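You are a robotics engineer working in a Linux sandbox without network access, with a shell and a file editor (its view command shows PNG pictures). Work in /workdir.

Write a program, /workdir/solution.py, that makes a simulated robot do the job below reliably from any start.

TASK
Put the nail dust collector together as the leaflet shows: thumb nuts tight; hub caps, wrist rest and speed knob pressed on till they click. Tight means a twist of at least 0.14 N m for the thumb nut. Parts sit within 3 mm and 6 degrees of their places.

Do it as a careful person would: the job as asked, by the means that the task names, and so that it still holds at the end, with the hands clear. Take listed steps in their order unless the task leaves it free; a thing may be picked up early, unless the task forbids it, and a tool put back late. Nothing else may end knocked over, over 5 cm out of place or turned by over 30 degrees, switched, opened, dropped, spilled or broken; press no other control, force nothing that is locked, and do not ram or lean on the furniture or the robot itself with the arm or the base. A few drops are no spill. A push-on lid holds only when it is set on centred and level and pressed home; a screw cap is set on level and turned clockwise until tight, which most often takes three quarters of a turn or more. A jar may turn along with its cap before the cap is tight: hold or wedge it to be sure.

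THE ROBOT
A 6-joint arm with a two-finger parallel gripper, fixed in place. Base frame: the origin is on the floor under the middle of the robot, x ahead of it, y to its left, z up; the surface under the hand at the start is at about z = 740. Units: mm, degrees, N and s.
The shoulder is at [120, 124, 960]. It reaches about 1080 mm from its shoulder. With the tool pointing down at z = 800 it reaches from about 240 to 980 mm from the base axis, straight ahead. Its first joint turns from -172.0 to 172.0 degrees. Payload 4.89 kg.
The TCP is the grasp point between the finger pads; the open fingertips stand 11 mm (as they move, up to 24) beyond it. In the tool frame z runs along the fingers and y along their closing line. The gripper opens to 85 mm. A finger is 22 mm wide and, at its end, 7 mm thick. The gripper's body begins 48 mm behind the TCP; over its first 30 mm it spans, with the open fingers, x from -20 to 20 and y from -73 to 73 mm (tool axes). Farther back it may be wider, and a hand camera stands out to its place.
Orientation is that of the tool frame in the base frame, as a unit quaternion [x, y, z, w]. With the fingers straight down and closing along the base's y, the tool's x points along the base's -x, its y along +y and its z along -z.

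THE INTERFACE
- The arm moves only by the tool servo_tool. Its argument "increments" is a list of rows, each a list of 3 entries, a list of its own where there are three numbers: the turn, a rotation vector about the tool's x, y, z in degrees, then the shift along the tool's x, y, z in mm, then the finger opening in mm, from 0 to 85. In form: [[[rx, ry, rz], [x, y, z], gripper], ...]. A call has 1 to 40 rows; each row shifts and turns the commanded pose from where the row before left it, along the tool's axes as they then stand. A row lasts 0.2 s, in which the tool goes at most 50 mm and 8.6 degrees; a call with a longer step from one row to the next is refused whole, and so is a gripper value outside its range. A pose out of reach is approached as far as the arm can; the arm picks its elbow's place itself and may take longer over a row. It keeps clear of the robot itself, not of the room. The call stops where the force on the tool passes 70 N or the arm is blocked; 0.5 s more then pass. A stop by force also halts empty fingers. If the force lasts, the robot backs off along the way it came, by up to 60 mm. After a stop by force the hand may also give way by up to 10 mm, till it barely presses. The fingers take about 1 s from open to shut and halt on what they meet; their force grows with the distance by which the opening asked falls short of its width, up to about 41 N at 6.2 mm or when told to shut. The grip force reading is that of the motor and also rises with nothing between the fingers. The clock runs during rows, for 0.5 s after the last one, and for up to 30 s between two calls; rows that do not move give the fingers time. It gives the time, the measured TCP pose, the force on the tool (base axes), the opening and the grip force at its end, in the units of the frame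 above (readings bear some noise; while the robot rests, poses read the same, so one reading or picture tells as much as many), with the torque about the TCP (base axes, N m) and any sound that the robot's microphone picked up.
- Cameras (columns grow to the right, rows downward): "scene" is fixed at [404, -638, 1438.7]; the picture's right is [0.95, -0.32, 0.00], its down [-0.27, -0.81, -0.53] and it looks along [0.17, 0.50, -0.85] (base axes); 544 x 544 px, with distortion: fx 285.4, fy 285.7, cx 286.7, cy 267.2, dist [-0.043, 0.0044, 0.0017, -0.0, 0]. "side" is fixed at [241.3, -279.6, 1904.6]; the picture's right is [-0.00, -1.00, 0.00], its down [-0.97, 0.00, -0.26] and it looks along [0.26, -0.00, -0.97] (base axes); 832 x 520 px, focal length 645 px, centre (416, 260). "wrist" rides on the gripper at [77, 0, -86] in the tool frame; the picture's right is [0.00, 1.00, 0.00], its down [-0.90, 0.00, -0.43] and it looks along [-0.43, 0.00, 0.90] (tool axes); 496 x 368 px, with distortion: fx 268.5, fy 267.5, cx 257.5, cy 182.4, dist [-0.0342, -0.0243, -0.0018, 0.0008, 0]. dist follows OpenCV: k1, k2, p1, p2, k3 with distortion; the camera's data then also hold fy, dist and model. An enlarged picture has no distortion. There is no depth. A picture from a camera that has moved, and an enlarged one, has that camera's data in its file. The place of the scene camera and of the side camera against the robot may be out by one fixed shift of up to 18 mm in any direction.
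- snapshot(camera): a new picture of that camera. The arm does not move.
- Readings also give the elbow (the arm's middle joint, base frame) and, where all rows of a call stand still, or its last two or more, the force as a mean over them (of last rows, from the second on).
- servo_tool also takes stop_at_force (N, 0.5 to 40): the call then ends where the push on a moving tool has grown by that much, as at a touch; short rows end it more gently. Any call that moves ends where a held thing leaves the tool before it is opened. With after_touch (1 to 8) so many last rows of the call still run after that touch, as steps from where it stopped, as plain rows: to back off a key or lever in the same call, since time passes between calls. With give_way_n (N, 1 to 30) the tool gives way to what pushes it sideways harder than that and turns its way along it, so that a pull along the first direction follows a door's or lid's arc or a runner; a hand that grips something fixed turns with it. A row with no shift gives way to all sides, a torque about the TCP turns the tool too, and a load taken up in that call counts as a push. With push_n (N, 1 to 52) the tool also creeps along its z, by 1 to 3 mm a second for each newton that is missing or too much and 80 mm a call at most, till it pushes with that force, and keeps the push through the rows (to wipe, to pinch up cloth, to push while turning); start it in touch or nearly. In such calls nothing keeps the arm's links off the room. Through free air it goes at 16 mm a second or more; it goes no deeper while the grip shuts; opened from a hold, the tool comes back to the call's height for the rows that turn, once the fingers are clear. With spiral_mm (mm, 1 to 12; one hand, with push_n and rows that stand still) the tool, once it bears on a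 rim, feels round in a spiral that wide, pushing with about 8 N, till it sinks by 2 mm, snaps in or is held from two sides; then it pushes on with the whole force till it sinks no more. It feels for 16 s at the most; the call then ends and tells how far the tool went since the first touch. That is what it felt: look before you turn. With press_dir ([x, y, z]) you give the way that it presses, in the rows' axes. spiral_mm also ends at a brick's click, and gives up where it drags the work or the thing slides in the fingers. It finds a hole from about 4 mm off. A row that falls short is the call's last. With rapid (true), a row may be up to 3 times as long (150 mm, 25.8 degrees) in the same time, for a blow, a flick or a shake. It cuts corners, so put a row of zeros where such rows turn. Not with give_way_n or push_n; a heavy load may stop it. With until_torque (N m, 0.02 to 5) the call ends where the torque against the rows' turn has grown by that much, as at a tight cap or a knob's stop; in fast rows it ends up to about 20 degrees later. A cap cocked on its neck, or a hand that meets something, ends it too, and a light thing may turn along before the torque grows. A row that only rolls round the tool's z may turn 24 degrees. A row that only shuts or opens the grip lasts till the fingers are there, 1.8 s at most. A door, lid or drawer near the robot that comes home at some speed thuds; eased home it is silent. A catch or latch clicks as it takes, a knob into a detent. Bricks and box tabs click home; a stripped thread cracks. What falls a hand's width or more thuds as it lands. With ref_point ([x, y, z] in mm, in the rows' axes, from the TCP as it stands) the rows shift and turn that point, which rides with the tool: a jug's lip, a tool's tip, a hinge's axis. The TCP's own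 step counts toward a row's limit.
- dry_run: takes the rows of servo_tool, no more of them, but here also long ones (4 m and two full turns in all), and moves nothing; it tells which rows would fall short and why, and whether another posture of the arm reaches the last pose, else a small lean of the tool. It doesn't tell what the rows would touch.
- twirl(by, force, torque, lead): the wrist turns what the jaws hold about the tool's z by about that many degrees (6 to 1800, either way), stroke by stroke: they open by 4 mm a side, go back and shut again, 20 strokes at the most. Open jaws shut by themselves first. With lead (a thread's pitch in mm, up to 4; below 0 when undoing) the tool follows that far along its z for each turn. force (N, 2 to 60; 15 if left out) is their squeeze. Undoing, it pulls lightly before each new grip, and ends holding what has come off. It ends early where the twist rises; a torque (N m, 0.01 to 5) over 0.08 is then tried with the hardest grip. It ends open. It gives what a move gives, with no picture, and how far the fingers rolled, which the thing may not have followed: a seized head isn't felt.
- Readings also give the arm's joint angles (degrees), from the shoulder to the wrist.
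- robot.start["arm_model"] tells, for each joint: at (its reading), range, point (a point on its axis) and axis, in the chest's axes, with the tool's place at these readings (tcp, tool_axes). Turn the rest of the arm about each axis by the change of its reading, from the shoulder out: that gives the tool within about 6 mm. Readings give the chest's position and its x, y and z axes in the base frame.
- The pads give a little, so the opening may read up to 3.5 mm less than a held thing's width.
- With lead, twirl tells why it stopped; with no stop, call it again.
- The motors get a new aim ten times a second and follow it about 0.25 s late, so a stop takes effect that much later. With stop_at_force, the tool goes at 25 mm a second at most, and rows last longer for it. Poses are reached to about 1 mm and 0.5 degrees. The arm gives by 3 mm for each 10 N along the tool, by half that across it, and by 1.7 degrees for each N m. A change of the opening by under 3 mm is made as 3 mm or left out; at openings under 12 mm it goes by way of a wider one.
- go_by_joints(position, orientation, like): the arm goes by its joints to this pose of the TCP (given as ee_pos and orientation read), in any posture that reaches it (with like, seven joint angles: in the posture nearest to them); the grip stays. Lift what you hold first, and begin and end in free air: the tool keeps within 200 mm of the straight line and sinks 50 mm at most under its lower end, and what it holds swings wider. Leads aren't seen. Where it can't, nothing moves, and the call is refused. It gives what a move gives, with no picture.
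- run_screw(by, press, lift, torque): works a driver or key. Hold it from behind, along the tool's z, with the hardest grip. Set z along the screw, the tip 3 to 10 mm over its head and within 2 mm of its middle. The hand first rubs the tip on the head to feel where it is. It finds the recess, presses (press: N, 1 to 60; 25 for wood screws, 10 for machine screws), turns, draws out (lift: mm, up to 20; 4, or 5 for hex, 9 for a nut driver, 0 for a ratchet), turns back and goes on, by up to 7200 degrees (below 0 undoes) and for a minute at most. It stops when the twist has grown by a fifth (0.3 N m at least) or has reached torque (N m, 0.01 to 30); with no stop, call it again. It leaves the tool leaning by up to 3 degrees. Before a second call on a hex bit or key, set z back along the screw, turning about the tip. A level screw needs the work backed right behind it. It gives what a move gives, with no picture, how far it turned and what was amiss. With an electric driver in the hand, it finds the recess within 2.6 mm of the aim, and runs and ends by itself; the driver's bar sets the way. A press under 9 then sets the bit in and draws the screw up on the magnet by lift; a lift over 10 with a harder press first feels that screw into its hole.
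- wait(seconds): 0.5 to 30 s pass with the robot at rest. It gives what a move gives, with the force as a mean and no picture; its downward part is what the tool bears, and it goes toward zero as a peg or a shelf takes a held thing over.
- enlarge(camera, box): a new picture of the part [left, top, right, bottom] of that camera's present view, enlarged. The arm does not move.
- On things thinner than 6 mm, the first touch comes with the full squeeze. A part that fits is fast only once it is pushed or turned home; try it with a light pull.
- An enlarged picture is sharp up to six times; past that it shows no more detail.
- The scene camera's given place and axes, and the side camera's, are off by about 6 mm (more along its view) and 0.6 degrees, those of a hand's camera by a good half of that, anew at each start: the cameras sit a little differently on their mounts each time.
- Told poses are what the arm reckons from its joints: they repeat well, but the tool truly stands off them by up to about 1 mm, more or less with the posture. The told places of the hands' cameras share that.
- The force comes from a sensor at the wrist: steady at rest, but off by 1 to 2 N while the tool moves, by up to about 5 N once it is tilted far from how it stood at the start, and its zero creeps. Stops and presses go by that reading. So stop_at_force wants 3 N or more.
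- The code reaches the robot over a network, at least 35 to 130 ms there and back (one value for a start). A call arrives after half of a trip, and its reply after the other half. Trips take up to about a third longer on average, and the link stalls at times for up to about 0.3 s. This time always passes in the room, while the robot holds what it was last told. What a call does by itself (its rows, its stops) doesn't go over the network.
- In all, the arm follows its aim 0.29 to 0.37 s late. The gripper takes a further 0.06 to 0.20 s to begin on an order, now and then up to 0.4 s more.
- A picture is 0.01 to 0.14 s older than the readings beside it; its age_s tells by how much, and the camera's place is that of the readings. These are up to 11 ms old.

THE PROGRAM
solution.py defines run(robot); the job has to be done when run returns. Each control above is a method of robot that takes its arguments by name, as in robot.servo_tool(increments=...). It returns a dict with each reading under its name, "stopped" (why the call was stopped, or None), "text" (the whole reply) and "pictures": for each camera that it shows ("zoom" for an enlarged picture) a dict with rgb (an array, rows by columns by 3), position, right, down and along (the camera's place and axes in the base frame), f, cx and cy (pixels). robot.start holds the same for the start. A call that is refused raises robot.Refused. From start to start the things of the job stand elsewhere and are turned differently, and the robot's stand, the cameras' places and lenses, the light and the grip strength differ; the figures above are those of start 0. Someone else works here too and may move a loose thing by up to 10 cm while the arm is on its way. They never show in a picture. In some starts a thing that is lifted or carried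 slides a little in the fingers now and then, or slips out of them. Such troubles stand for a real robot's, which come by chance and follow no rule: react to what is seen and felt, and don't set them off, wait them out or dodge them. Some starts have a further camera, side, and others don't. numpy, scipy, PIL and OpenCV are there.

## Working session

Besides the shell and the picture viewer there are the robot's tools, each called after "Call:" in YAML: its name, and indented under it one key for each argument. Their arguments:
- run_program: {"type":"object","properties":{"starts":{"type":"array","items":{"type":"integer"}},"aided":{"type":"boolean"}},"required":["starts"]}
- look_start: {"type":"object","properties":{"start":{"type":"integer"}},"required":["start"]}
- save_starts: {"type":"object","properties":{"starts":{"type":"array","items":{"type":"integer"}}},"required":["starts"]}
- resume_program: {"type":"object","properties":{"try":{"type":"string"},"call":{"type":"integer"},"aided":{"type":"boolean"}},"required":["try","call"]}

Start 0 reads:
time: 0.0
ee_pos: [450.6, -37.8, 1006.9]
orientation: [0.003, 1.0, 0.004, 0.002]
contact_force: [0.0, 0.0, 0.0]
torque: [0.0, 0.0, 0.0]
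finger_gap: 85.1
grip_force: 0.0
joint angles: [-25.8, -14.2, 0.0, 122.5, 108.3, 89.6, -25.5]
elbow: [-31.1, 52.0, 1372.0]
chest position: [0.0, -0.1, 959.9]
chest axes: [[1.0, 0.0, 0.0], [0.0, 1.0, 0.0], [0.0, 0.0, 1.0]]
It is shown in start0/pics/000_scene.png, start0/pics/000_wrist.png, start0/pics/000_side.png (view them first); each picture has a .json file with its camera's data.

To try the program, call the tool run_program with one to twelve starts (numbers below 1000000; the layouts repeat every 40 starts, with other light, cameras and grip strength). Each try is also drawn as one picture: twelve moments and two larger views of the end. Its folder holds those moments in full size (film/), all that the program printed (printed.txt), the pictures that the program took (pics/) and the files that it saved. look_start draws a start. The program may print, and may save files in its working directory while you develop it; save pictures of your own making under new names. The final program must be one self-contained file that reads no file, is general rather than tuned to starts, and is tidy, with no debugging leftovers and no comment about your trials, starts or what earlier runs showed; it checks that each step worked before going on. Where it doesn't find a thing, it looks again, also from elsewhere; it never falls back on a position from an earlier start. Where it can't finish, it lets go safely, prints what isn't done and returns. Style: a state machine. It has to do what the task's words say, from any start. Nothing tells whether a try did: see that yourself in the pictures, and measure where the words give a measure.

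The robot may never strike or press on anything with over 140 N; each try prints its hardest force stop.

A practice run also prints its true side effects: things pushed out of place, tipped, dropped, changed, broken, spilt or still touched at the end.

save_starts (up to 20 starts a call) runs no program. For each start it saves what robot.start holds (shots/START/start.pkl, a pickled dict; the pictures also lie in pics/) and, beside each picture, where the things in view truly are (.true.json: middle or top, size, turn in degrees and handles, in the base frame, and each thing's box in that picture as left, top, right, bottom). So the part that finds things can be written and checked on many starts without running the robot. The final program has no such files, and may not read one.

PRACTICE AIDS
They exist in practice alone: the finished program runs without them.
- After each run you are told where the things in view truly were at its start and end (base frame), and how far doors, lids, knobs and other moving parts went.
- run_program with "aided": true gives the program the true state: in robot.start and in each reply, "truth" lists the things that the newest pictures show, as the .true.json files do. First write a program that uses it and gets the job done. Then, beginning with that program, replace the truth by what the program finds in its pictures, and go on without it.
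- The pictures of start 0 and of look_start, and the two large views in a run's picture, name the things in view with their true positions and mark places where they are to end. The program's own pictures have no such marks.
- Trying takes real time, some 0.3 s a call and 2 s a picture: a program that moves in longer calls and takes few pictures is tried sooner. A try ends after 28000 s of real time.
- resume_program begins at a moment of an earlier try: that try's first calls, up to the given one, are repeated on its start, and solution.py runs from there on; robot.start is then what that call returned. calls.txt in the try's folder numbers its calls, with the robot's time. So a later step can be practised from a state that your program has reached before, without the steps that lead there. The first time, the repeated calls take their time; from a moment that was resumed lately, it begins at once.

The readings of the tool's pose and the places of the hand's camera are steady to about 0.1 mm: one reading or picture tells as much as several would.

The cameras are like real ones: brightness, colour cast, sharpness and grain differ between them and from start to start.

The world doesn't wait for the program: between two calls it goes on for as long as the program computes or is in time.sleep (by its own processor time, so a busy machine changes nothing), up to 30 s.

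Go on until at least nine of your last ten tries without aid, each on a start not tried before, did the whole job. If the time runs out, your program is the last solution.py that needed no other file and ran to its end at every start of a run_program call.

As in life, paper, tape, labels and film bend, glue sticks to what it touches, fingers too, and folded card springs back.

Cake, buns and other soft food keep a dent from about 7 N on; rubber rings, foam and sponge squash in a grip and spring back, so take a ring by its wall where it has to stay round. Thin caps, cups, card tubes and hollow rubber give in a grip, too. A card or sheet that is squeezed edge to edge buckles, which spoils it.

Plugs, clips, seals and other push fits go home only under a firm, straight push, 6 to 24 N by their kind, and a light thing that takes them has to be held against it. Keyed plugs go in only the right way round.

```bash
cd /workdir; ls -laR . | head -50; for f in start0/pics/*.json; do echo $f; cat $f; echo; done; nproc; free -g; python3 -V
```

```text
.:
total 16
drwxr-xr-x  4 agent agent 4096 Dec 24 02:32 .
drwxr-xr-x 22 root  root  4096 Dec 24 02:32 ..
drwxr-xr-x  2 agent agent 4096 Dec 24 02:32 pics
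drwxr-xr-x  3 agent agent 4096 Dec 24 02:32 start0

./pics:
total 8
drwxr-xr-x 2 agent agent 4096 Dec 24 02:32 .
drwxr-xr-x 4 agent agent 4096 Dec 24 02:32 ..

./start0:
total 12
drwxr-xr-x 3 agent agent 4096 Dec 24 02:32 .
drwxr-xr-x 4 agent agent 4096 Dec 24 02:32 ..
drwxr-xr-x 2 agent agent 4096 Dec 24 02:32 pics

./start0/pics:
total 1272
drwxr-xr-x 2 agent agent   4096 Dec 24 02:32 .
drwxr-xr-x 3 agent agent   4096 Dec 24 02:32 ..
-rw-r--r-- 1 agent agent    268 Jan  1  1970 000_scene.json
-rw-r--r-- 1 agent agent 477496 Jan  1  1970 000_scene.png
-rw-r--r-- 1 agent agent    195 Jan  1  1970 000_side.json
-rw-r--r-- 1 agent agent 562229 Jan  1  1970 000_side.png
-rw-r--r-- 1 agent agent    273 Jan  1  1970 000_wrist.json
-rw-r--r-- 1 agent agent 236733 Jan  1  1970 000_wrist.png
start0/pics/000_scene.json
{"position": [404.0, -638.0, 1438.7], "right": [0.9486, -0.3165, 0.0], "down": [-0.269, -0.8061, -0.5271], "along": [0.1668, 0.5, -0.8498], "f": 285.4, "cx": 286.7, "cy": 267.2, "fy": 285.7, "dist": [-0.043, 0.0044, 0.0017, -0.0, 0], "model": "radial", "age_s": 0.091}
start0/pics/000_side.json
{"position": [241.3, -279.6, 1904.6], "right": [-0.0049, -1.0, 0.0], "down": [-0.9655, 0.0047, -0.2605], "along": [0.2605, -0.0013, -0.9655], "f": 644.8, "cx": 416.0, "cy": 260.0, "age_s": 0.056}
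start0/pics/000_wrist.json
{"position": [373.2, -37.8, 1093.3], "right": [0.0058, 1.0, 0.0078], "down": [0.9012, -0.0086, 0.4333], "along": [0.4333, 0.0045, -0.9012], "f": 268.5, "cx": 257.5, "cy": 182.4, "fy": 267.5, "dist": [-0.0342, -0.0243, -0.0018, 0.0008, 0], "model": "radial", "age_s": 0.046}
2
               total        used        free      shared  buff/cache   available
Mem:               3           0           3           0           0           3
Swap:              0           0           0
Python 3.13.15
```

View /workdir/start0/pics/000_scene.png

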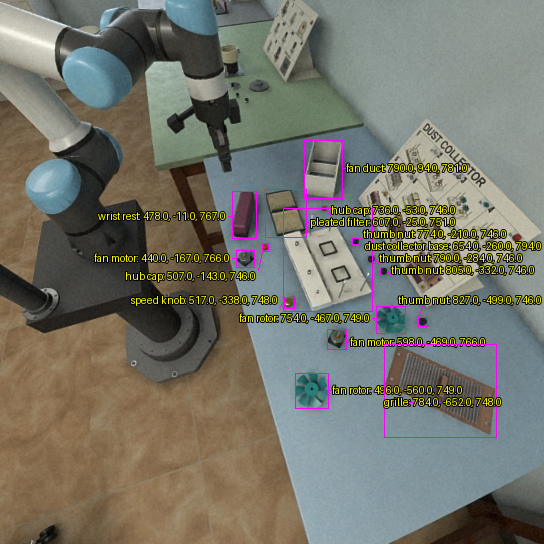

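View /workdir/start0/pics/000_wrist.png

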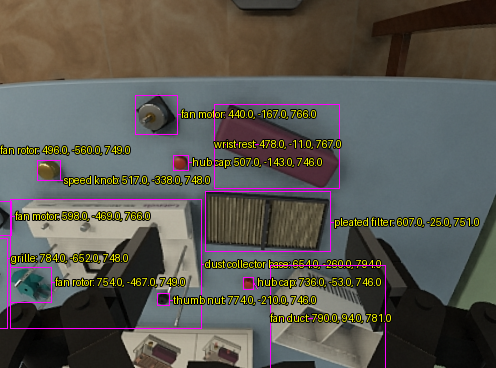

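View /workdir/start0/pics/000_side.png

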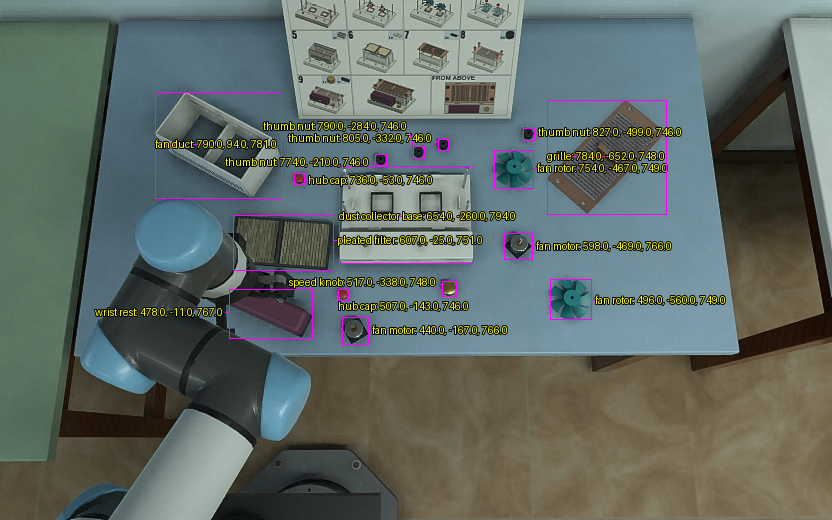

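Call:
save_starts:
  starts: [0,1,2,3,4,5,6,7,8,9,10,11,12,13,14,15,16,17,18,19]

```text
shots/0: start.pkl, pics/000_scene.true.json, pics/000_wrist.true.json, pics/000_side.true.json
shots/1: start.pkl, pics/000_scene.true.json, pics/000_wrist.true.json, pics/000_side.true.json
shots/2: start.pkl, pics/000_scene.true.json, pics/000_wrist.true.json, pics/000_side.true.json
shots/3: start.pkl, pics/000_scene.true.json, pics/000_wrist.true.json, pics/000_side.true.json
shots/4: start.pkl, pics/000_scene.true.json, pics/000_wrist.true.json, pics/000_side.true.json
shots/5: start.pkl, pics/000_scene.true.json, pics/000_wrist.true.json, pics/000_side.true.json
shots/6: start.pkl, pics/000_scene.true.json, pics/000_wrist.true.json, pics/000_side.true.json
shots/7: start.pkl, pics/000_scene.true.json, pics/000_wrist.true.json, pics/000_side.true.json
shots/8: start.pkl, pics/000_scene.true.json, pics/000_wrist.true.json, pics/000_side.true.json
shots/9: start.pkl, pics/000_scene.true.json, pics/000_wrist.true.json, pics/000_side.true.json
shots/10: start.pkl, pics/000_scene.true.json, pics/000_wrist.true.json, pics/000_side.true.json
shots/11: start.pkl, pics/000_scene.true.json, pics/000_wrist.true.json, pics/000_side.true.json
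shots/12: start.pkl, pics/000_scene.true.json, pics/000_wrist.true.json, pics/000_side.true.json
shots/13: start.pkl, pics/000_scene.true.json, pics/000_wrist.true.json, pics/000_side.true.json
shots/14: start.pkl, pics/000_scene.true.json, pics/000_wrist.true.json, pics/000_side.true.json
shots/15: start.pkl, pics/000_scene.true.json, pics/000_wrist.true.json, pics/000_side.true.json
shots/16: start.pkl, pics/000_scene.true.json, pics/000_wrist.true.json, pics/000_side.true.json
shots/17: start.pkl, pics/000_scene.true.json, pics/000_wrist.true.json, pics/000_side.true.json
shots/18: start.pkl, pics/000_scene.true.json, pics/000_wrist.true.json, pics/000_side.true.json
shots/19: start.pkl, pics/000_scene.true.json, pics/000_wrist.true.json, pics/000_side.true.json
```

```bash
cd /workdir; ls -R shots | head -30; cat shots/0/pics/*side.true.json; python3 -c "
import pickle
d=pickle.load(open('shots/0/start.pkl','rb'))
for k,v in d.items():
    if k=='pictures':
        for c,p in v.items(): print(c,{a:(b if a!='rgb' else b.shape) for a,b in p.items()})
    else: print(k,':',v)
"; pip list 2>/dev/null
```

```text
shots:
0
1
10
11
12
13
14
15
16
17
18
19
2
3
4
5
6
7
8
9

shots/0:
pics
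start.pkl

shots/0/pics:
000_scene.json
000_scene.png
000_scene.true.json
{"time_s": 0.0, "things": [{"name": "dust collector base", "centre": [654.0, -260.0, 794.0], "size": [244.0, 174.0, 108.0], "yaw": -90.0, "tilt": 0, "foot_top_z": [740.0, 848.0], "box": [339, 166, 473, 263]}, {"name": "fan motor", "centre": [598.0, -469.0, 766.0], "size": [36.0, 36.0, 52.0], "yaw": -139.0, "tilt": 0, "foot_top_z": [740.0, 792.0], "box": [504, 233, 532, 259]}, {"name": "fan rotor", "centre": [754.0, -467.0, 749.0], "size": [75.0, 76.0, 18.0], "yaw": -81.0, "tilt": 0, "foot_top_z": [740.0, 758.0], "box": [494, 150, 533, 188]}, {"name": "fan motor", "centre": [440.0, -167.0, 766.0], "size": [36.0, 36.0, 52.0], "yaw": -150.0, "tilt": 0, "foot_top_z": [740.0, 792.0], "box": [342, 317, 368, 344]}, {"name": "fan rotor", "centre": [496.0, -560.0, 749.0], "size": [75.0, 76.0, 18.0], "yaw": -51.0, "tilt": 0, "foot_top_z": [740.0, 758.0], "box": [550, 279, 591, 319]}, {"name": "fan duct", "centre": [790.0, 94.0, 781.0], "size": [192.0, 100.0, 83.0], "yaw": -120.0, "tilt": 0, "foot_top_z": [740.0, 823.0], "box": [155, 92, 281, 198]}, {"name": "pleated filter", "centre": [607.0, -25.0, 751.0], "size": [184.0, 92.0, 22.0], "yaw": -94.0, "tilt": 0, "foot_top_z": [740.0, 761.0], "box": [233, 215, 333, 270]}, {"name": "grille", "centre": [784.0, -652.0, 748.0], "size": [238.0, 104.0, 16.0], "yaw": -45.0, "tilt": 0, "foot_top_z": [740.0, 756.0], "box": [547, 100, 666, 214]}, {"name": "hub cap", "centre": [736.0, -53.0, 746.0], "size": [18.0, 18.0, 13.0], "yaw": 155.0, "tilt": 0, "foot_top_z": [740.0, 753.0], "box": [294, 173, 304, 184]}, {"name": "hub cap", "centre": [507.0, -143.0, 746.0], "size": [18.0, 18.0, 13.0], "yaw": -61.0, "tilt": 0, "foot_top_z": [740.0, 753.0], "box": [338, 289, 348, 300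]}, {"name": "thumb nut", "centre": [805.0, -332.0, 746.0], "size": [20.0, 20.0, 13.0], "yaw": 128.0, "tilt": 0, "foot_top_z": [740.0, 753.0], "box": [438, 139, 448, 150]}, {"name": "thumb nut", "centre": [827.0, -499.0, 746.0], "size": [20.0, 20.0, 13.0], "yaw": -60.0, "tilt": 0, "foot_top_z": [740.0, 753.0], "box": [523, 128, 534, 140]}, {"name": "thumb nut", "centre": [790.0, -284.0, 746.0], "size": [20.0, 20.0, 13.0], "yaw": 4.0, "tilt": 0, "foot_top_z": [740.0, 753.0], "box": [413, 146, 424, 158]}, {"name": "thumb nut", "centre": [774.0, -210.0, 746.0], "size": [20.0, 20.0, 13.0], "yaw": 175.0, "tilt": 0, "foot_top_z": [740.0, 753.0], "box": [375, 154, 386, 165]}, {"name": "wrist rest", "centre": [478.0, -11.0, 767.0], "size": [152.0, 45.0, 54.0], "yaw": 66.0, "tilt": 0, "foot_top_z": [740.0, 794.0], "box": [229, 289, 312, 338]}, {"name": "speed knob", "centre": [517.0, -338.0, 748.0], "size": [26.0, 26.0, 16.0], "yaw": -137.0, "tilt": 0, "foot_top_z": [740.0, 756.0], "box": [442, 281, 456, 296]}]}stopped : None
text : time: 0.0
ee_pos: [450.6, -37.8, 1006.9]
orientation: [0.003, 1.0, 0.004, 0.002]
contact_force: [0.0, 0.0, 0.0]
torque: [0.0, 0.0, 0.0]
finger_gap: 85.1
grip_force: 0.0
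joint angles: [-25.8, -14.2, 0.0, 122.5, 108.3, 89.6, -25.5]
elbow: [-31.1, 52.0, 1372.0]
chest position: [0.0, -0.1, 959.9]
chest axes: [[1.0, 0.0, 0.0], [0.0, 1.0, 0.0], [0.0, 0.0, 1.0]]
time : 0.0
ee_pos : [450.6, -37.8, 1006.9]
orientation : [0.003, 1.0, 0.004, 0.002]
contact_force : [0.0, 0.0, 0.0]
torque : [0.0, 0.0, 0.0]
finger_gap : 85.1
grip_force : 0.0
joint angles : [-25.8, -14.2, 0.0, 122.5, 108.3, 89.6, -25.5]
elbow : [-31.1, 52.0, 1372.0]
chest position : [0.0, -0.1, 959.9]
chest axes : [[1.0, 0.0, 0.0], [0.0, 1.0, 0.0], [0.0, 0.0, 1.0]]
scene {'position': array([ 404. , -638. , 1438.7]), 'right': array([ 0.9486, -0.3165,  0.    ]), 'down': array([-0.269 , -0.8061, -0.5271]), 'along': array([ 0.1668,  0.5   , -0.8498]), 'f': 285.4, 'cx': 286.7, 'cy': 267.2, 'fy': 285.7, 'dist': array([-0.043 ,  0.0044,  0.0017, -0.    ,  0.    ]), 'model': 'radial', 'age_s': 0.091, 'rgb': (544, 544, 3)}
wrist {'position': array([ 373.2,  -37.8, 1093.3]), 'right': array([0.0058, 1.    , 0.0078]), 'down': array([ 0.9012, -0.0086,  0.4333]), 'along': array([ 0.4333,  0.0045, -0.9012]), 'f': 268.5, 'cx': 257.5, 'cy': 182.4, 'fy': 267.5, 'dist': array([-0.0342, -0.0243, -0.0018,  0.0008,  0.    ]), 'model': 'radial', 'age_s': 0.046, 'rgb': (368, 496, 3)}
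side {'position': array([ 241.3, -279.6, 1904.6]), 'right': array([-0.0049, -1.    ,  0.    ]), 'down': array([-0.9655,  0.0047, -0.2605]), 'along': array([ 0.2605, -0.0013, -0.9655]), 'f': 644.8, 'cx': 416.0, 'cy': 260.0, 'age_s': 0.056, 'rgb': (520, 832, 3)}
arm_model : {'at': [-25.78, -14.18, 0.0, 122.47, 108.29, 89.61, -25.51], 'range': [[-170.0, 170.0], [-95.0, 112.0], [0.0, 0.0], [2.0, 164.0], [-66.0, 273.0], [-170.0, 170.0], [-175.0, 175.0]], 'point': [[60.0, 0.0, 0.0], [120.0, 124.3, 0.0], [120.0, 124.3, 0.0], [-30.7, 51.6, 412.1], [304.4, -110.3, 289.0], [359.7, 4.1, 289.0], [450.0, -38.8, 189.0]], 'axis': [[0.0, 0.0, 1.0], [0.4348, 0.9005, 0.0], [0.0, 0.0, 0.0], [0.4348, 0.9005, 0.0], [-0.4348, -0.9005, 0.0], [-0.9005, 0.4348, 0.0001], [0.0029, 0.0062, -1.0]], 'slides': [False, False, False, False, False, False, False], 'tcp': [450.4, -37.9, 47.0], 'tool_axes': [[-1.0, 0.0047, -0.0029], [0.0047, 1.0, 0.0062], [0.0029, 0.0062, -1.0]]}
```

Call:
save_starts:
  starts: [20,21,22,23,24,25,26,27,28,29,30,31,32,33,34,35,36,37,38,39]

```text
shots/20: start.pkl, pics/000_scene.true.json, pics/000_wrist.true.json, pics/000_side.true.json
shots/21: start.pkl, pics/000_scene.true.json, pics/000_wrist.true.json, pics/000_side.true.json
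shots/22: start.pkl, pics/000_scene.true.json, pics/000_wrist.true.json, pics/000_side.true.json
shots/23: start.pkl, pics/000_scene.true.json, pics/000_wrist.true.json, pics/000_side.true.json
shots/24: start.pkl, pics/000_scene.true.json, pics/000_wrist.true.json, pics/000_side.true.json
shots/25: start.pkl, pics/000_scene.true.json, pics/000_wrist.true.json, pics/000_side.true.json
shots/26: start.pkl, pics/000_scene.true.json, pics/000_wrist.true.json, pics/000_side.true.json
shots/27: start.pkl, pics/000_scene.true.json, pics/000_wrist.true.json, pics/000_side.true.json
shots/28: start.pkl, pics/000_scene.true.json, pics/000_wrist.true.json, pics/000_side.true.json
shots/29: start.pkl, pics/000_scene.true.json, pics/000_wrist.true.json, pics/000_side.true.json
shots/30: start.pkl, pics/000_scene.true.json, pics/000_wrist.true.json, pics/000_side.true.json
shots/31: start.pkl, pics/000_scene.true.json, pics/000_wrist.true.json, pics/000_side.true.json
shots/32: start.pkl, pics/000_scene.true.json, pics/000_wrist.true.json, pics/000_side.true.json
shots/33: start.pkl, pics/000_scene.true.json, pics/000_wrist.true.json, pics/000_side.true.json
shots/34: start.pkl, pics/000_scene.true.json, pics/000_wrist.true.json, pics/000_side.true.json
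shots/35: start.pkl, pics/000_scene.true.json, pics/000_wrist.true.json, pics/000_side.true.json
shots/36: start.pkl, pics/000_scene.true.json, pics/000_wrist.true.json, pics/000_side.true.json
shots/37: start.pkl, pics/000_scene.true.json, pics/000_wrist.true.json, pics/000_side.true.json
shots/38: start.pkl, pics/000_scene.true.json, pics/000_wrist.true.json, pics/000_side.true.json
shots/39: start.pkl, pics/000_scene.true.json, pics/000_wrist.true.json, pics/000_side.true.json
```

```bash
cd /workdir; ls -la shots/0/pics; python3 -c "
import cv2, scipy, numpy, PIL; print(cv2.__version__, scipy.__version__, numpy.__version__, PIL.__version__)
try:
    import matplotlib; print('mpl')
except Exception as e: print(e)
for m in ['torch','sklearn','skimage','numba','mujoco']:
    try: __import__(m); print(m)
    except Exception as e: print(e)
"; which gcc g++ cc
python3 - <<'E'
import pickle,json,numpy as np,glob,cv2
for s in range(40):
    try: d=pickle.load(open(f'shots/{s}/start.pkl','rb'))
    except: continue
    th={}
    for f in glob.glob(f'shots/{s}/pics/*.true.json'):
        for t in json.load(open(f))['things']:
            th[(t['name'],tuple(t['centre']))]=t
    b=[t for k,t in th.items() if k[0]=='dust collector base'][0]
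    print(s,d['ee_pos'],d['arm_model']['point'][1],d['chest position'],[k for k in d if k in('scene','side','wrist')],len(th),b['centre'],b['size'],b['yaw'],b['foot_top_z'])
E
```

```text
total 1280
drwxr-xr-x 2 agent agent   4096 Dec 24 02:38 .
drwxr-xr-x 3 agent agent   4096 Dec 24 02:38 ..
-rw-r--r-- 1 agent agent    268 Jan  1  1970 000_scene.json
-rw-r--r-- 1 agent agent 482639 Jan  1  1970 000_scene.png
-rw-r--r-- 1 agent agent   2745 Jan  1  1970 000_scene.true.json
-rw-r--r-- 1 agent agent    195 Jan  1  1970 000_side.json
-rw-r--r-- 1 agent agent 563641 Jan  1  1970 000_side.png
-rw-r--r-- 1 agent agent   2744 Jan  1  1970 000_side.true.json
-rw-r--r-- 1 agent agent    273 Jan  1  1970 000_wrist.json
-rw-r--r-- 1 agent agent 225531 Jan  1  1970 000_wrist.png
-rw-r--r-- 1 agent agent   2649 Jan  1  1970 000_wrist.true.json
4.12.0 1.16.1 2.3.5 12.3.0
No module named 'matplotlib'
No module named 'torch'
No module named 'sklearn'
No module named 'skimage'
No module named 'numba'
mujoco
0 [450.6, -37.8, 1006.9] [120.0, 124.3, 0.0] [0.0, -0.1, 959.9] [] 16 [654.0, -260.0, 794.0] [244.0, 174.0, 108.0] -90.0 [740.0, 848.0]
1 [460.1, -287.9, 1080.4] [168.0, 85.8, 0.0] [-0.1, -0.1, 960.0] [] 16 [647.0, -305.0, 794.0] [244.0, 174.0, 108.0] -75.0 [740.0, 848.0]
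2 [445.4, -348.4, 1032.1] [175.8, 75.0, 0.0] [0.2, 0.1, 960.0] [] 16 [655.0, -314.0, 794.0] [244.0, 174.0, 108.0] -104.0 [740.0, 848.0]
3 [146.0, -459.6, 1041.0] [197.2, -14.5, 0.0] [0.1, 0.1, 960.1] [] 16 [588.0, -385.0, 794.0] [244.0, 174.0, 108.0] -94.0 [740.0, 848.0]
4 [519.7, -149.3, 1015.4] [137.4, 114.2, 0.0] [0.1, -0.1, 959.9] [] 16 [604.0, -260.0, 794.0] [244.0, 174.0, 108.0] -90.0 [740.0, 848.0]
5 [266.6, -418.6, 1057.4] [196.1, 23.1, 0.0] [0.0, -0.1, 960.0] [] 16 [663.0, -378.0, 794.0] [244.0, 174.0, 108.0] -83.0 [740.0, 848.0]
6 [439.0, -290.8, 993.3] [171.3, 81.6, 0.0] [-0.0, -0.0, 960.1] [] 16 [696.0, -386.0, 794.0] [244.0, 174.0, 108.0] -93.0 [740.0, 848.0]
7 [180.7, -551.2, 1077.0] [198.0, -3.3, 0.0] [-0.0, -0.1, 960.1] [] 16 [598.0, -243.0, 794.0] [244.0, 174.0, 108.0] -90.0 [740.0, 848.0]
8 [376.4, -469.8, 1083.8] [189.5, 47.8, 0.0] [0.0, -0.1, 960.0] [] 16 [604.0, -410.0, 794.0] [244.0, 174.0, 108.0] -90.0 [740.0, 848.0]
9 [569.7, 275.7, 1054.8] [24.2, 133.3, 0.0] [-0.1, -0.0, 959.9] [] 16 [682.0, -284.0, 794.0] [244.0, 174.0, 108.0] -88.0 [740.0, 848.0]
10 [229.9, -546.0, 1052.3] [197.7, 9.0, 0.0] [0.0, -0.1, 960.0] [] 16 [673.0, -466.0, 794.0] [244.0, 174.0, 108.0] -86.0 [740.0, 848.0]
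11 [546.8, -19.3, 1027.7] [103.2, 131.1, 0.0] [-0.2, 0.1, 960.0] [] 16 [614.0, -301.0, 794.0] [244.0, 174.0, 108.0] -94.0 [740.0, 848.0]
12 [554.9, -79.7, 1074.0] [117.5, 125.4, 0.0] [-0.0, -0.1, 960.1] [] 16 [618.0, -242.0, 794.0] [244.0, 174.0, 108.0] -76.0 [740.0, 848.0]
13 [558.3, -54.1, 1053.8] [111.1, 128.2, 0.0] [0.1, -0.0, 959.8] [] 16 [762.0, -295.0, 794.0] [244.0, 174.0, 108.0] -81.0 [740.0, 848.0]
14 [553.4, -140.4, 1061.2] [131.2, 118.2, 0.0] [-0.2, -0.0, 960.0] [] 15 [626.0, -367.0, 794.0] [244.0, 174.0, 108.0] -96.0 [740.0, 848.0]
15 [212.1, -523.4, 1069.7] [197.9, 4.7, 0.0] [-0.1, -0.1, 960.1] [] 16 [670.0, -323.0, 794.0] [244.0, 174.0, 108.0] -180.0 [740.0, 848.0]
16 [460.7, -350.8, 996.0] [174.1, 77.6, 0.0] [-0.0, -0.3, 959.9] [] 16 [740.0, -392.0, 794.0] [244.0, 174.0, 108.0] -95.0 [740.0, 848.0]
17 [484.9, -37.5, 1001.1] [114.7, 126.7, 0.0] [0.0, -0.1, 960.2] [] 16 [599.0, -348.0, 794.0] [244.0, 174.0, 108.0] -87.0 [740.0, 848.0]
18 [542.5, -166.3, 1037.2] [137.6, 114.1, 0.0] [0.1, 0.0, 960.2] [] 16 [668.0, -363.0, 794.0] [244.0, 174.0, 108.0] -89.0 [740.0, 848.0]
19 [506.1, -340.6, 1026.3] [167.5, 86.5, 0.0] [-0.0, 0.1, 960.1] [] 16 [568.0, -327.0, 794.0] [244.0, 174.0, 108.0] -91.0 [740.0, 848.0]
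20 [456.6, -374.1, 1022.0] [176.5, 74.0, 0.0] [0.0, -0.0, 960.0] [] 16 [626.0, -393.0, 794.0] [244.0, 174.0, 108.0] -91.0 [740.0, 848.0]
21 [528.2, -352.1, 1007.5] [166.0, 88.4, 0.0] [0.2, 0.1, 959.9] [] 16 [625.0, -385.0, 794.0] [244.0, 174.0, 108.0] -88.0 [740.0, 848.0]
22 [545.2, 82.7, 1044.6] [74.7, 137.2, 0.0] [0.1, -0.1, 959.9] [] 16 [604.0, -407.0, 794.0] [244.0, 174.0, 108.0] -89.0 [740.0, 848.0]
23 [488.5, -405.2, 1002.6] [175.1, 76.1, 0.0] [-0.1, -0.1, 960.0] [] 16 [737.0, -351.0, 794.0] [244.0, 174.0, 108.0] -84.0 [740.0, 848.0]
24 [484.8, -248.8, 996.1] [159.5, 95.6, 0.0] [0.1, 0.0, 960.2] [] 16 [681.0, -283.0, 794.0] [244.0, 174.0, 108.0] -108.0 [740.0, 848.0]
25 [350.8, -318.9, 1009.6] [185.8, 56.7, 0.0] [0.1, 0.1, 959.9] [] 16 [762.0, -277.0, 794.0] [244.0, 174.0, 108.0] -85.0 [740.0, 848.0]
26 [527.7, 189.8, 1048.4] [44.0, 137.1, 0.0] [-0.1, -0.1, 960.0] [] 16 [705.0, -310.0, 794.0] [244.0, 174.0, 108.0] -86.0 [740.0, 848.0]
27 [329.6, -313.1, 1053.4] [188.1, 51.3, 0.0] [-0.0, -0.0, 960.0] [] 16 [704.0, -360.0, 794.0] [244.0, 174.0, 108.0] -90.0 [740.0, 848.0]
28 [562.7, -267.3, 1078.2] [151.6, 103.2, 0.0] [0.1, 0.1, 960.0] [] 16 [623.0, -410.0, 794.0] [244.0, 174.0, 108.0] -90.0 [740.0, 848.0]
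29 [214.3, -473.1, 998.0] [197.9, 5.9, 0.0] [0.0, -0.2, 960.0] [] 16 [672.0, -475.0, 794.0] [244.0, 174.0, 108.0] -93.0 [740.0, 848.0]
30 [501.2, -267.6, 1019.4] [159.7, 95.4, 0.0] [-0.1, -0.1, 960.1] [] 16 [682.0, -263.0, 794.0] [244.0, 174.0, 108.0] -178.0 [740.0, 848.0]
31 [587.8, 87.9, 1087.1] [72.2, 137.5, 0.0] [-0.1, 0.1, 960.2] [] 16 [576.0, -421.0, 794.0] [244.0, 174.0, 108.0] -177.0 [740.0, 848.0]
32 [114.1, -487.9, 985.3] [196.1, -22.8, 0.0] [-0.1, -0.2, 960.0] [] 16 [557.0, -323.0, 794.0] [244.0, 174.0, 108.0] -85.0 [740.0, 848.0]
33 [419.5, -230.4, 1000.3] [167.2, 86.9, 0.0] [-0.1, -0.0, 960.0] [] 16 [510.0, -386.0, 794.0] [244.0, 174.0, 108.0] -90.0 [740.0, 848.0]
34 [613.3, -156.3, 1033.8] [127.4, 120.4, 0.0] [0.0, 0.1, 959.9] [] 16 [644.0, -376.0, 794.0] [244.0, 174.0, 108.0] -98.0 [740.0, 848.0]
35 [422.8, -125.7, 1078.3] [147.7, 106.5, 0.0] [-0.1, 0.1, 959.8] [] 16 [594.0, -438.0, 794.0] [244.0, 174.0, 108.0] 90.0 [740.0, 848.0]
36 [147.5, -522.1, 1042.9] [197.4, -12.3, 0.0] [0.1, 0.1, 960.2] [] 16 [704.0, -310.0, 794.0] [244.0, 174.0, 108.0] -90.0 [740.0, 848.0]
37 [529.6, -203.3, 1070.0] [146.0, 107.9, 0.0] [-0.1, 0.0, 960.0] [] 16 [589.0, -376.0, 794.0] [244.0, 174.0, 108.0] -87.0 [740.0, 848.0]
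38 [477.1, -262.4, 1005.4] [162.5, 92.4, 0.0] [0.1, 0.1, 960.0] [] 16 [605.0, -471.0, 794.0] [244.0, 174.0, 108.0] -92.0 [740.0, 848.0]
39 [209.8, -437.1, 1007.3] [197.9, 4.9, 0.0] [0.1, -0.2, 960.0] [] 16 [620.0, -337.0, 794.0] [244.0, 174.0, 108.0] -89.0 [740.0, 848.0]which: no gcc in (/usr/local/sbin:/usr/local/bin:/usr/sbin:/usr/bin:/sbin:/bin)
which: no g++ in (/usr/local/sbin:/usr/local/bin:/usr/sbin:/usr/bin:/sbin:/bin)
which: no cc in (/usr/local/sbin:/usr/local/bin:/usr/sbin:/usr/bin:/sbin:/bin)
```

```bash
cd /workdir; mkdir -p tmp; python3 - <<'E'
import pickle,json,numpy as np,glob,cv2
for k in range(4):
    ims=[]
    for s in range(k*10,k*10+10):
        d=pickle.load(open(f'shots/{s}/start.pkl','rb'))
        im=d['pictures']['side']['rgb'][:,:,::-1].copy()
        print(s,im.shape,d['pictures']['side']['position'],d['pictures']['scene']['position'],d['pictures']['scene']['rgb'].shape,d['pictures']['wrist']['rgb'].shape,d['pictures']['wrist']['f'])
        im=cv2.resize(im,(624,390),interpolation=cv2.INTER_AREA)
        cv2.putText(im,str(s),(5,25),0,0.9,(0,255,255),2)
        ims.append(im)
    ims+= [np.zeros_like(ims[0])]*2
    cv2.imwrite(f'tmp/m{k}.png',np.vstack([np.hstack(ims[i*3:i*3+3]) for i in range(4)]))
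E
```

```text
0 (520, 832, 3) [ 241.3 -279.6 1904.6] [ 404.  -638.  1438.7] (544, 544, 3) (368, 496, 3) 268.5
1 (520, 832, 3) [ 386.9 -440.3 1811.7] [ 405.6 -642.9 1276.9] (544, 544, 3) (368, 496, 3) 268.5
2 (520, 832, 3) [ 404.1 -106.8 1782.9] [  64.5 -639.  1283.6] (544, 544, 3) (368, 496, 3) 268.5
3 (520, 832, 3) [ 350.2 -402.6 1857.6] [ 395.1 -641.9 1437.1] (544, 544, 3) (368, 496, 3) 268.5
4 (520, 832, 3) [ 366.  -534.3 1843.8] [  65.7 -492.1 1282.9] (544, 544, 3) (368, 496, 3) 268.5
5 (520, 832, 3) [ 291.2 -302.9 1812.2] [ 399.9  479.6 1446.5] (544, 544, 3) (368, 496, 3) 268.5
6 (520, 832, 3) [ 319.6 -589.8 1823.8] [ 404.9 -641.3 1437.3] (544, 544, 3) (368, 496, 3) 268.5
7 (520, 832, 3) [ 350.7   -6.7 1893.1] [ 398.2 -637.  1439.1] (544, 544, 3) (368, 496, 3) 268.5
8 (520, 832, 3) [ 358.  -653.8 1841.6] [ 409.6  481.7 1447.1] (544, 544, 3) (368, 496, 3) 268.5
9 (520, 832, 3) [ 416.1 -261.1 1899. ] [ 402.9 -636.5 1439.5] (544, 544, 3) (368, 496, 3) 268.5
10 (520, 832, 3) [ 355.9 -294.1 1883.6] [ 400.5 -640.8 1436.9] (544, 544, 3) (368, 496, 3) 268.5
11 (520, 832, 3) [ 290.6 -333.9 1800.8] [ 406.6 -495.9 1276.4] (544, 544, 3) (368, 496, 3) 268.5
12 (520, 832, 3) [ 297.2 -518.8 1853.3] [  69.9 -494.  1287.3] (544, 544, 3) (368, 496, 3) 268.5
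13 (520, 832, 3) [ 522.1 -341.  1842.9] [  70.2 -493.6 1288. ] (544, 544, 3) (368, 496, 3) 268.5
14 (520, 832, 3) [ 137.9 -399.6 1773.6] [ 230.  -493.  1438.5] (544, 544, 3) (368, 496, 3) 268.5
15 (520, 832, 3) [ 421.1  -56.  1752.2] [ 398.8 -492.5 1436.4] (544, 544, 3) (368, 496, 3) 268.5
16 (520, 832, 3) [ 455.6 -316.  1827.4] [  63.8 -496.8 1279.8] (544, 544, 3) (368, 496, 3) 268.5
17 (520, 832, 3) [ 125.5 -992.  1527.6] [ 406.3 -493.1 1437.1] (544, 544, 3) (368, 496, 3) 268.5
18 (520, 832, 3) [ 286.6 -567.8 1800.7] [ 234.  -640.9 1281.9] (544, 544, 3) (368, 496, 3) 268.5
19 (520, 832, 3) [  21.9 -585.6 2197.8] [ 226.8  636.  1441. ] (544, 544, 3) (368, 496, 3) 268.5
20 (520, 832, 3) [ 317.7 -262.2 1859.3] [ 233.4  631.7 1451.9] (544, 544, 3) (368, 496, 3) 268.5
21 (520, 832, 3) [ 159.8 -894.  1748.9] [ 408.8  482.  1446.1] (544, 544, 3) (368, 496, 3) 268.5
22 (520, 832, 3) [  148.3 -1069.4  1457.2] [  62.1 -641.2 1440.4] (544, 544, 3) (368, 496, 3) 268.5
23 (520, 832, 3) [ 459.9 -286.  1892.8] [  60.6  637.9 1444.4] (544, 544, 3) (368, 496, 3) 268.5
24 (520, 832, 3) [ 467.4 -377.4 1871.6] [  65.2 -494.3 1281.5] (544, 544, 3) (368, 496, 3) 268.5
25 (520, 832, 3) [ 472.9 -265.5 1793.3] [ 406.9  634.6 1442.1] (544, 544, 3) (368, 496, 3) 268.5
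26 (520, 832, 3) [ 407.1 -312.2 1877.8] [ 231.7 -638.2 1441.9] (544, 544, 3) (368, 496, 3) 268.5
27 (520, 832, 3) [ 443.8 -417.1 1826.7] [ 403.5 -495.  1435.9] (544, 544, 3) (368, 496, 3) 268.5
28 (520, 832, 3) [  306.3 -1141.2  1461.1] [ 233.8 -500.2 1439.5] (544, 544, 3) (368, 496, 3) 268.5
29 (520, 832, 3) [ 396.5 -328.6 1805.8] [ 227.4 -646.1 1436.7] (544, 544, 3) (368, 496, 3) 268.5
30 (520, 832, 3) [ 372.4 -339.4 1768.7] [  65.6 -639.8 1284. ] (544, 544, 3) (368, 496, 3) 268.5
31 (520, 832, 3) [ 323.4 -390.3 1850.8] [ 406.4 -491.  1437.8] (544, 544, 3) (368, 496, 3) 268.5
32 (520, 832, 3) [ 232.   -63.5 1848.8] [ 403.7  483.1 1442.5] (544, 544, 3) (368, 496, 3) 268.5
33 (520, 832, 3) [ 297.2 -132.2 1841. ] [ 230.6 -641.8 1279.3] (544, 544, 3) (368, 496, 3) 268.5
34 (520, 832, 3) [ 136.8 -431.6 1770.7] [  64.5 -645.3 1440.7] (544, 544, 3) (368, 496, 3) 268.5
35 (520, 832, 3) [ 272.1 -239.2 1823.4] [ 231.8 -640.6 1280.5] (544, 544, 3) (368, 496, 3) 268.5
36 (520, 832, 3) [ 4.5180e+02 -1.0000e+00  1.8088e+03] [ 229.6 -638.3 1440.5] (544, 544, 3) (368, 496, 3) 268.5
37 (520, 832, 3) [ 263.  -629.4 1748.8] [ 224.5 -637.9 1438.9] (544, 544, 3) (368, 496, 3) 268.5
38 (520, 832, 3) [ 240.8 -617.  1822.7] [ 232.6 -498.4 1278.9] (544, 544, 3) (368, 496, 3) 268.5
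39 (520, 832, 3) [ 200.4 -415.9 1770.1] [ 399.4 -641.6 1436.7] (544, 544, 3) (368, 496, 3) 268.5
```

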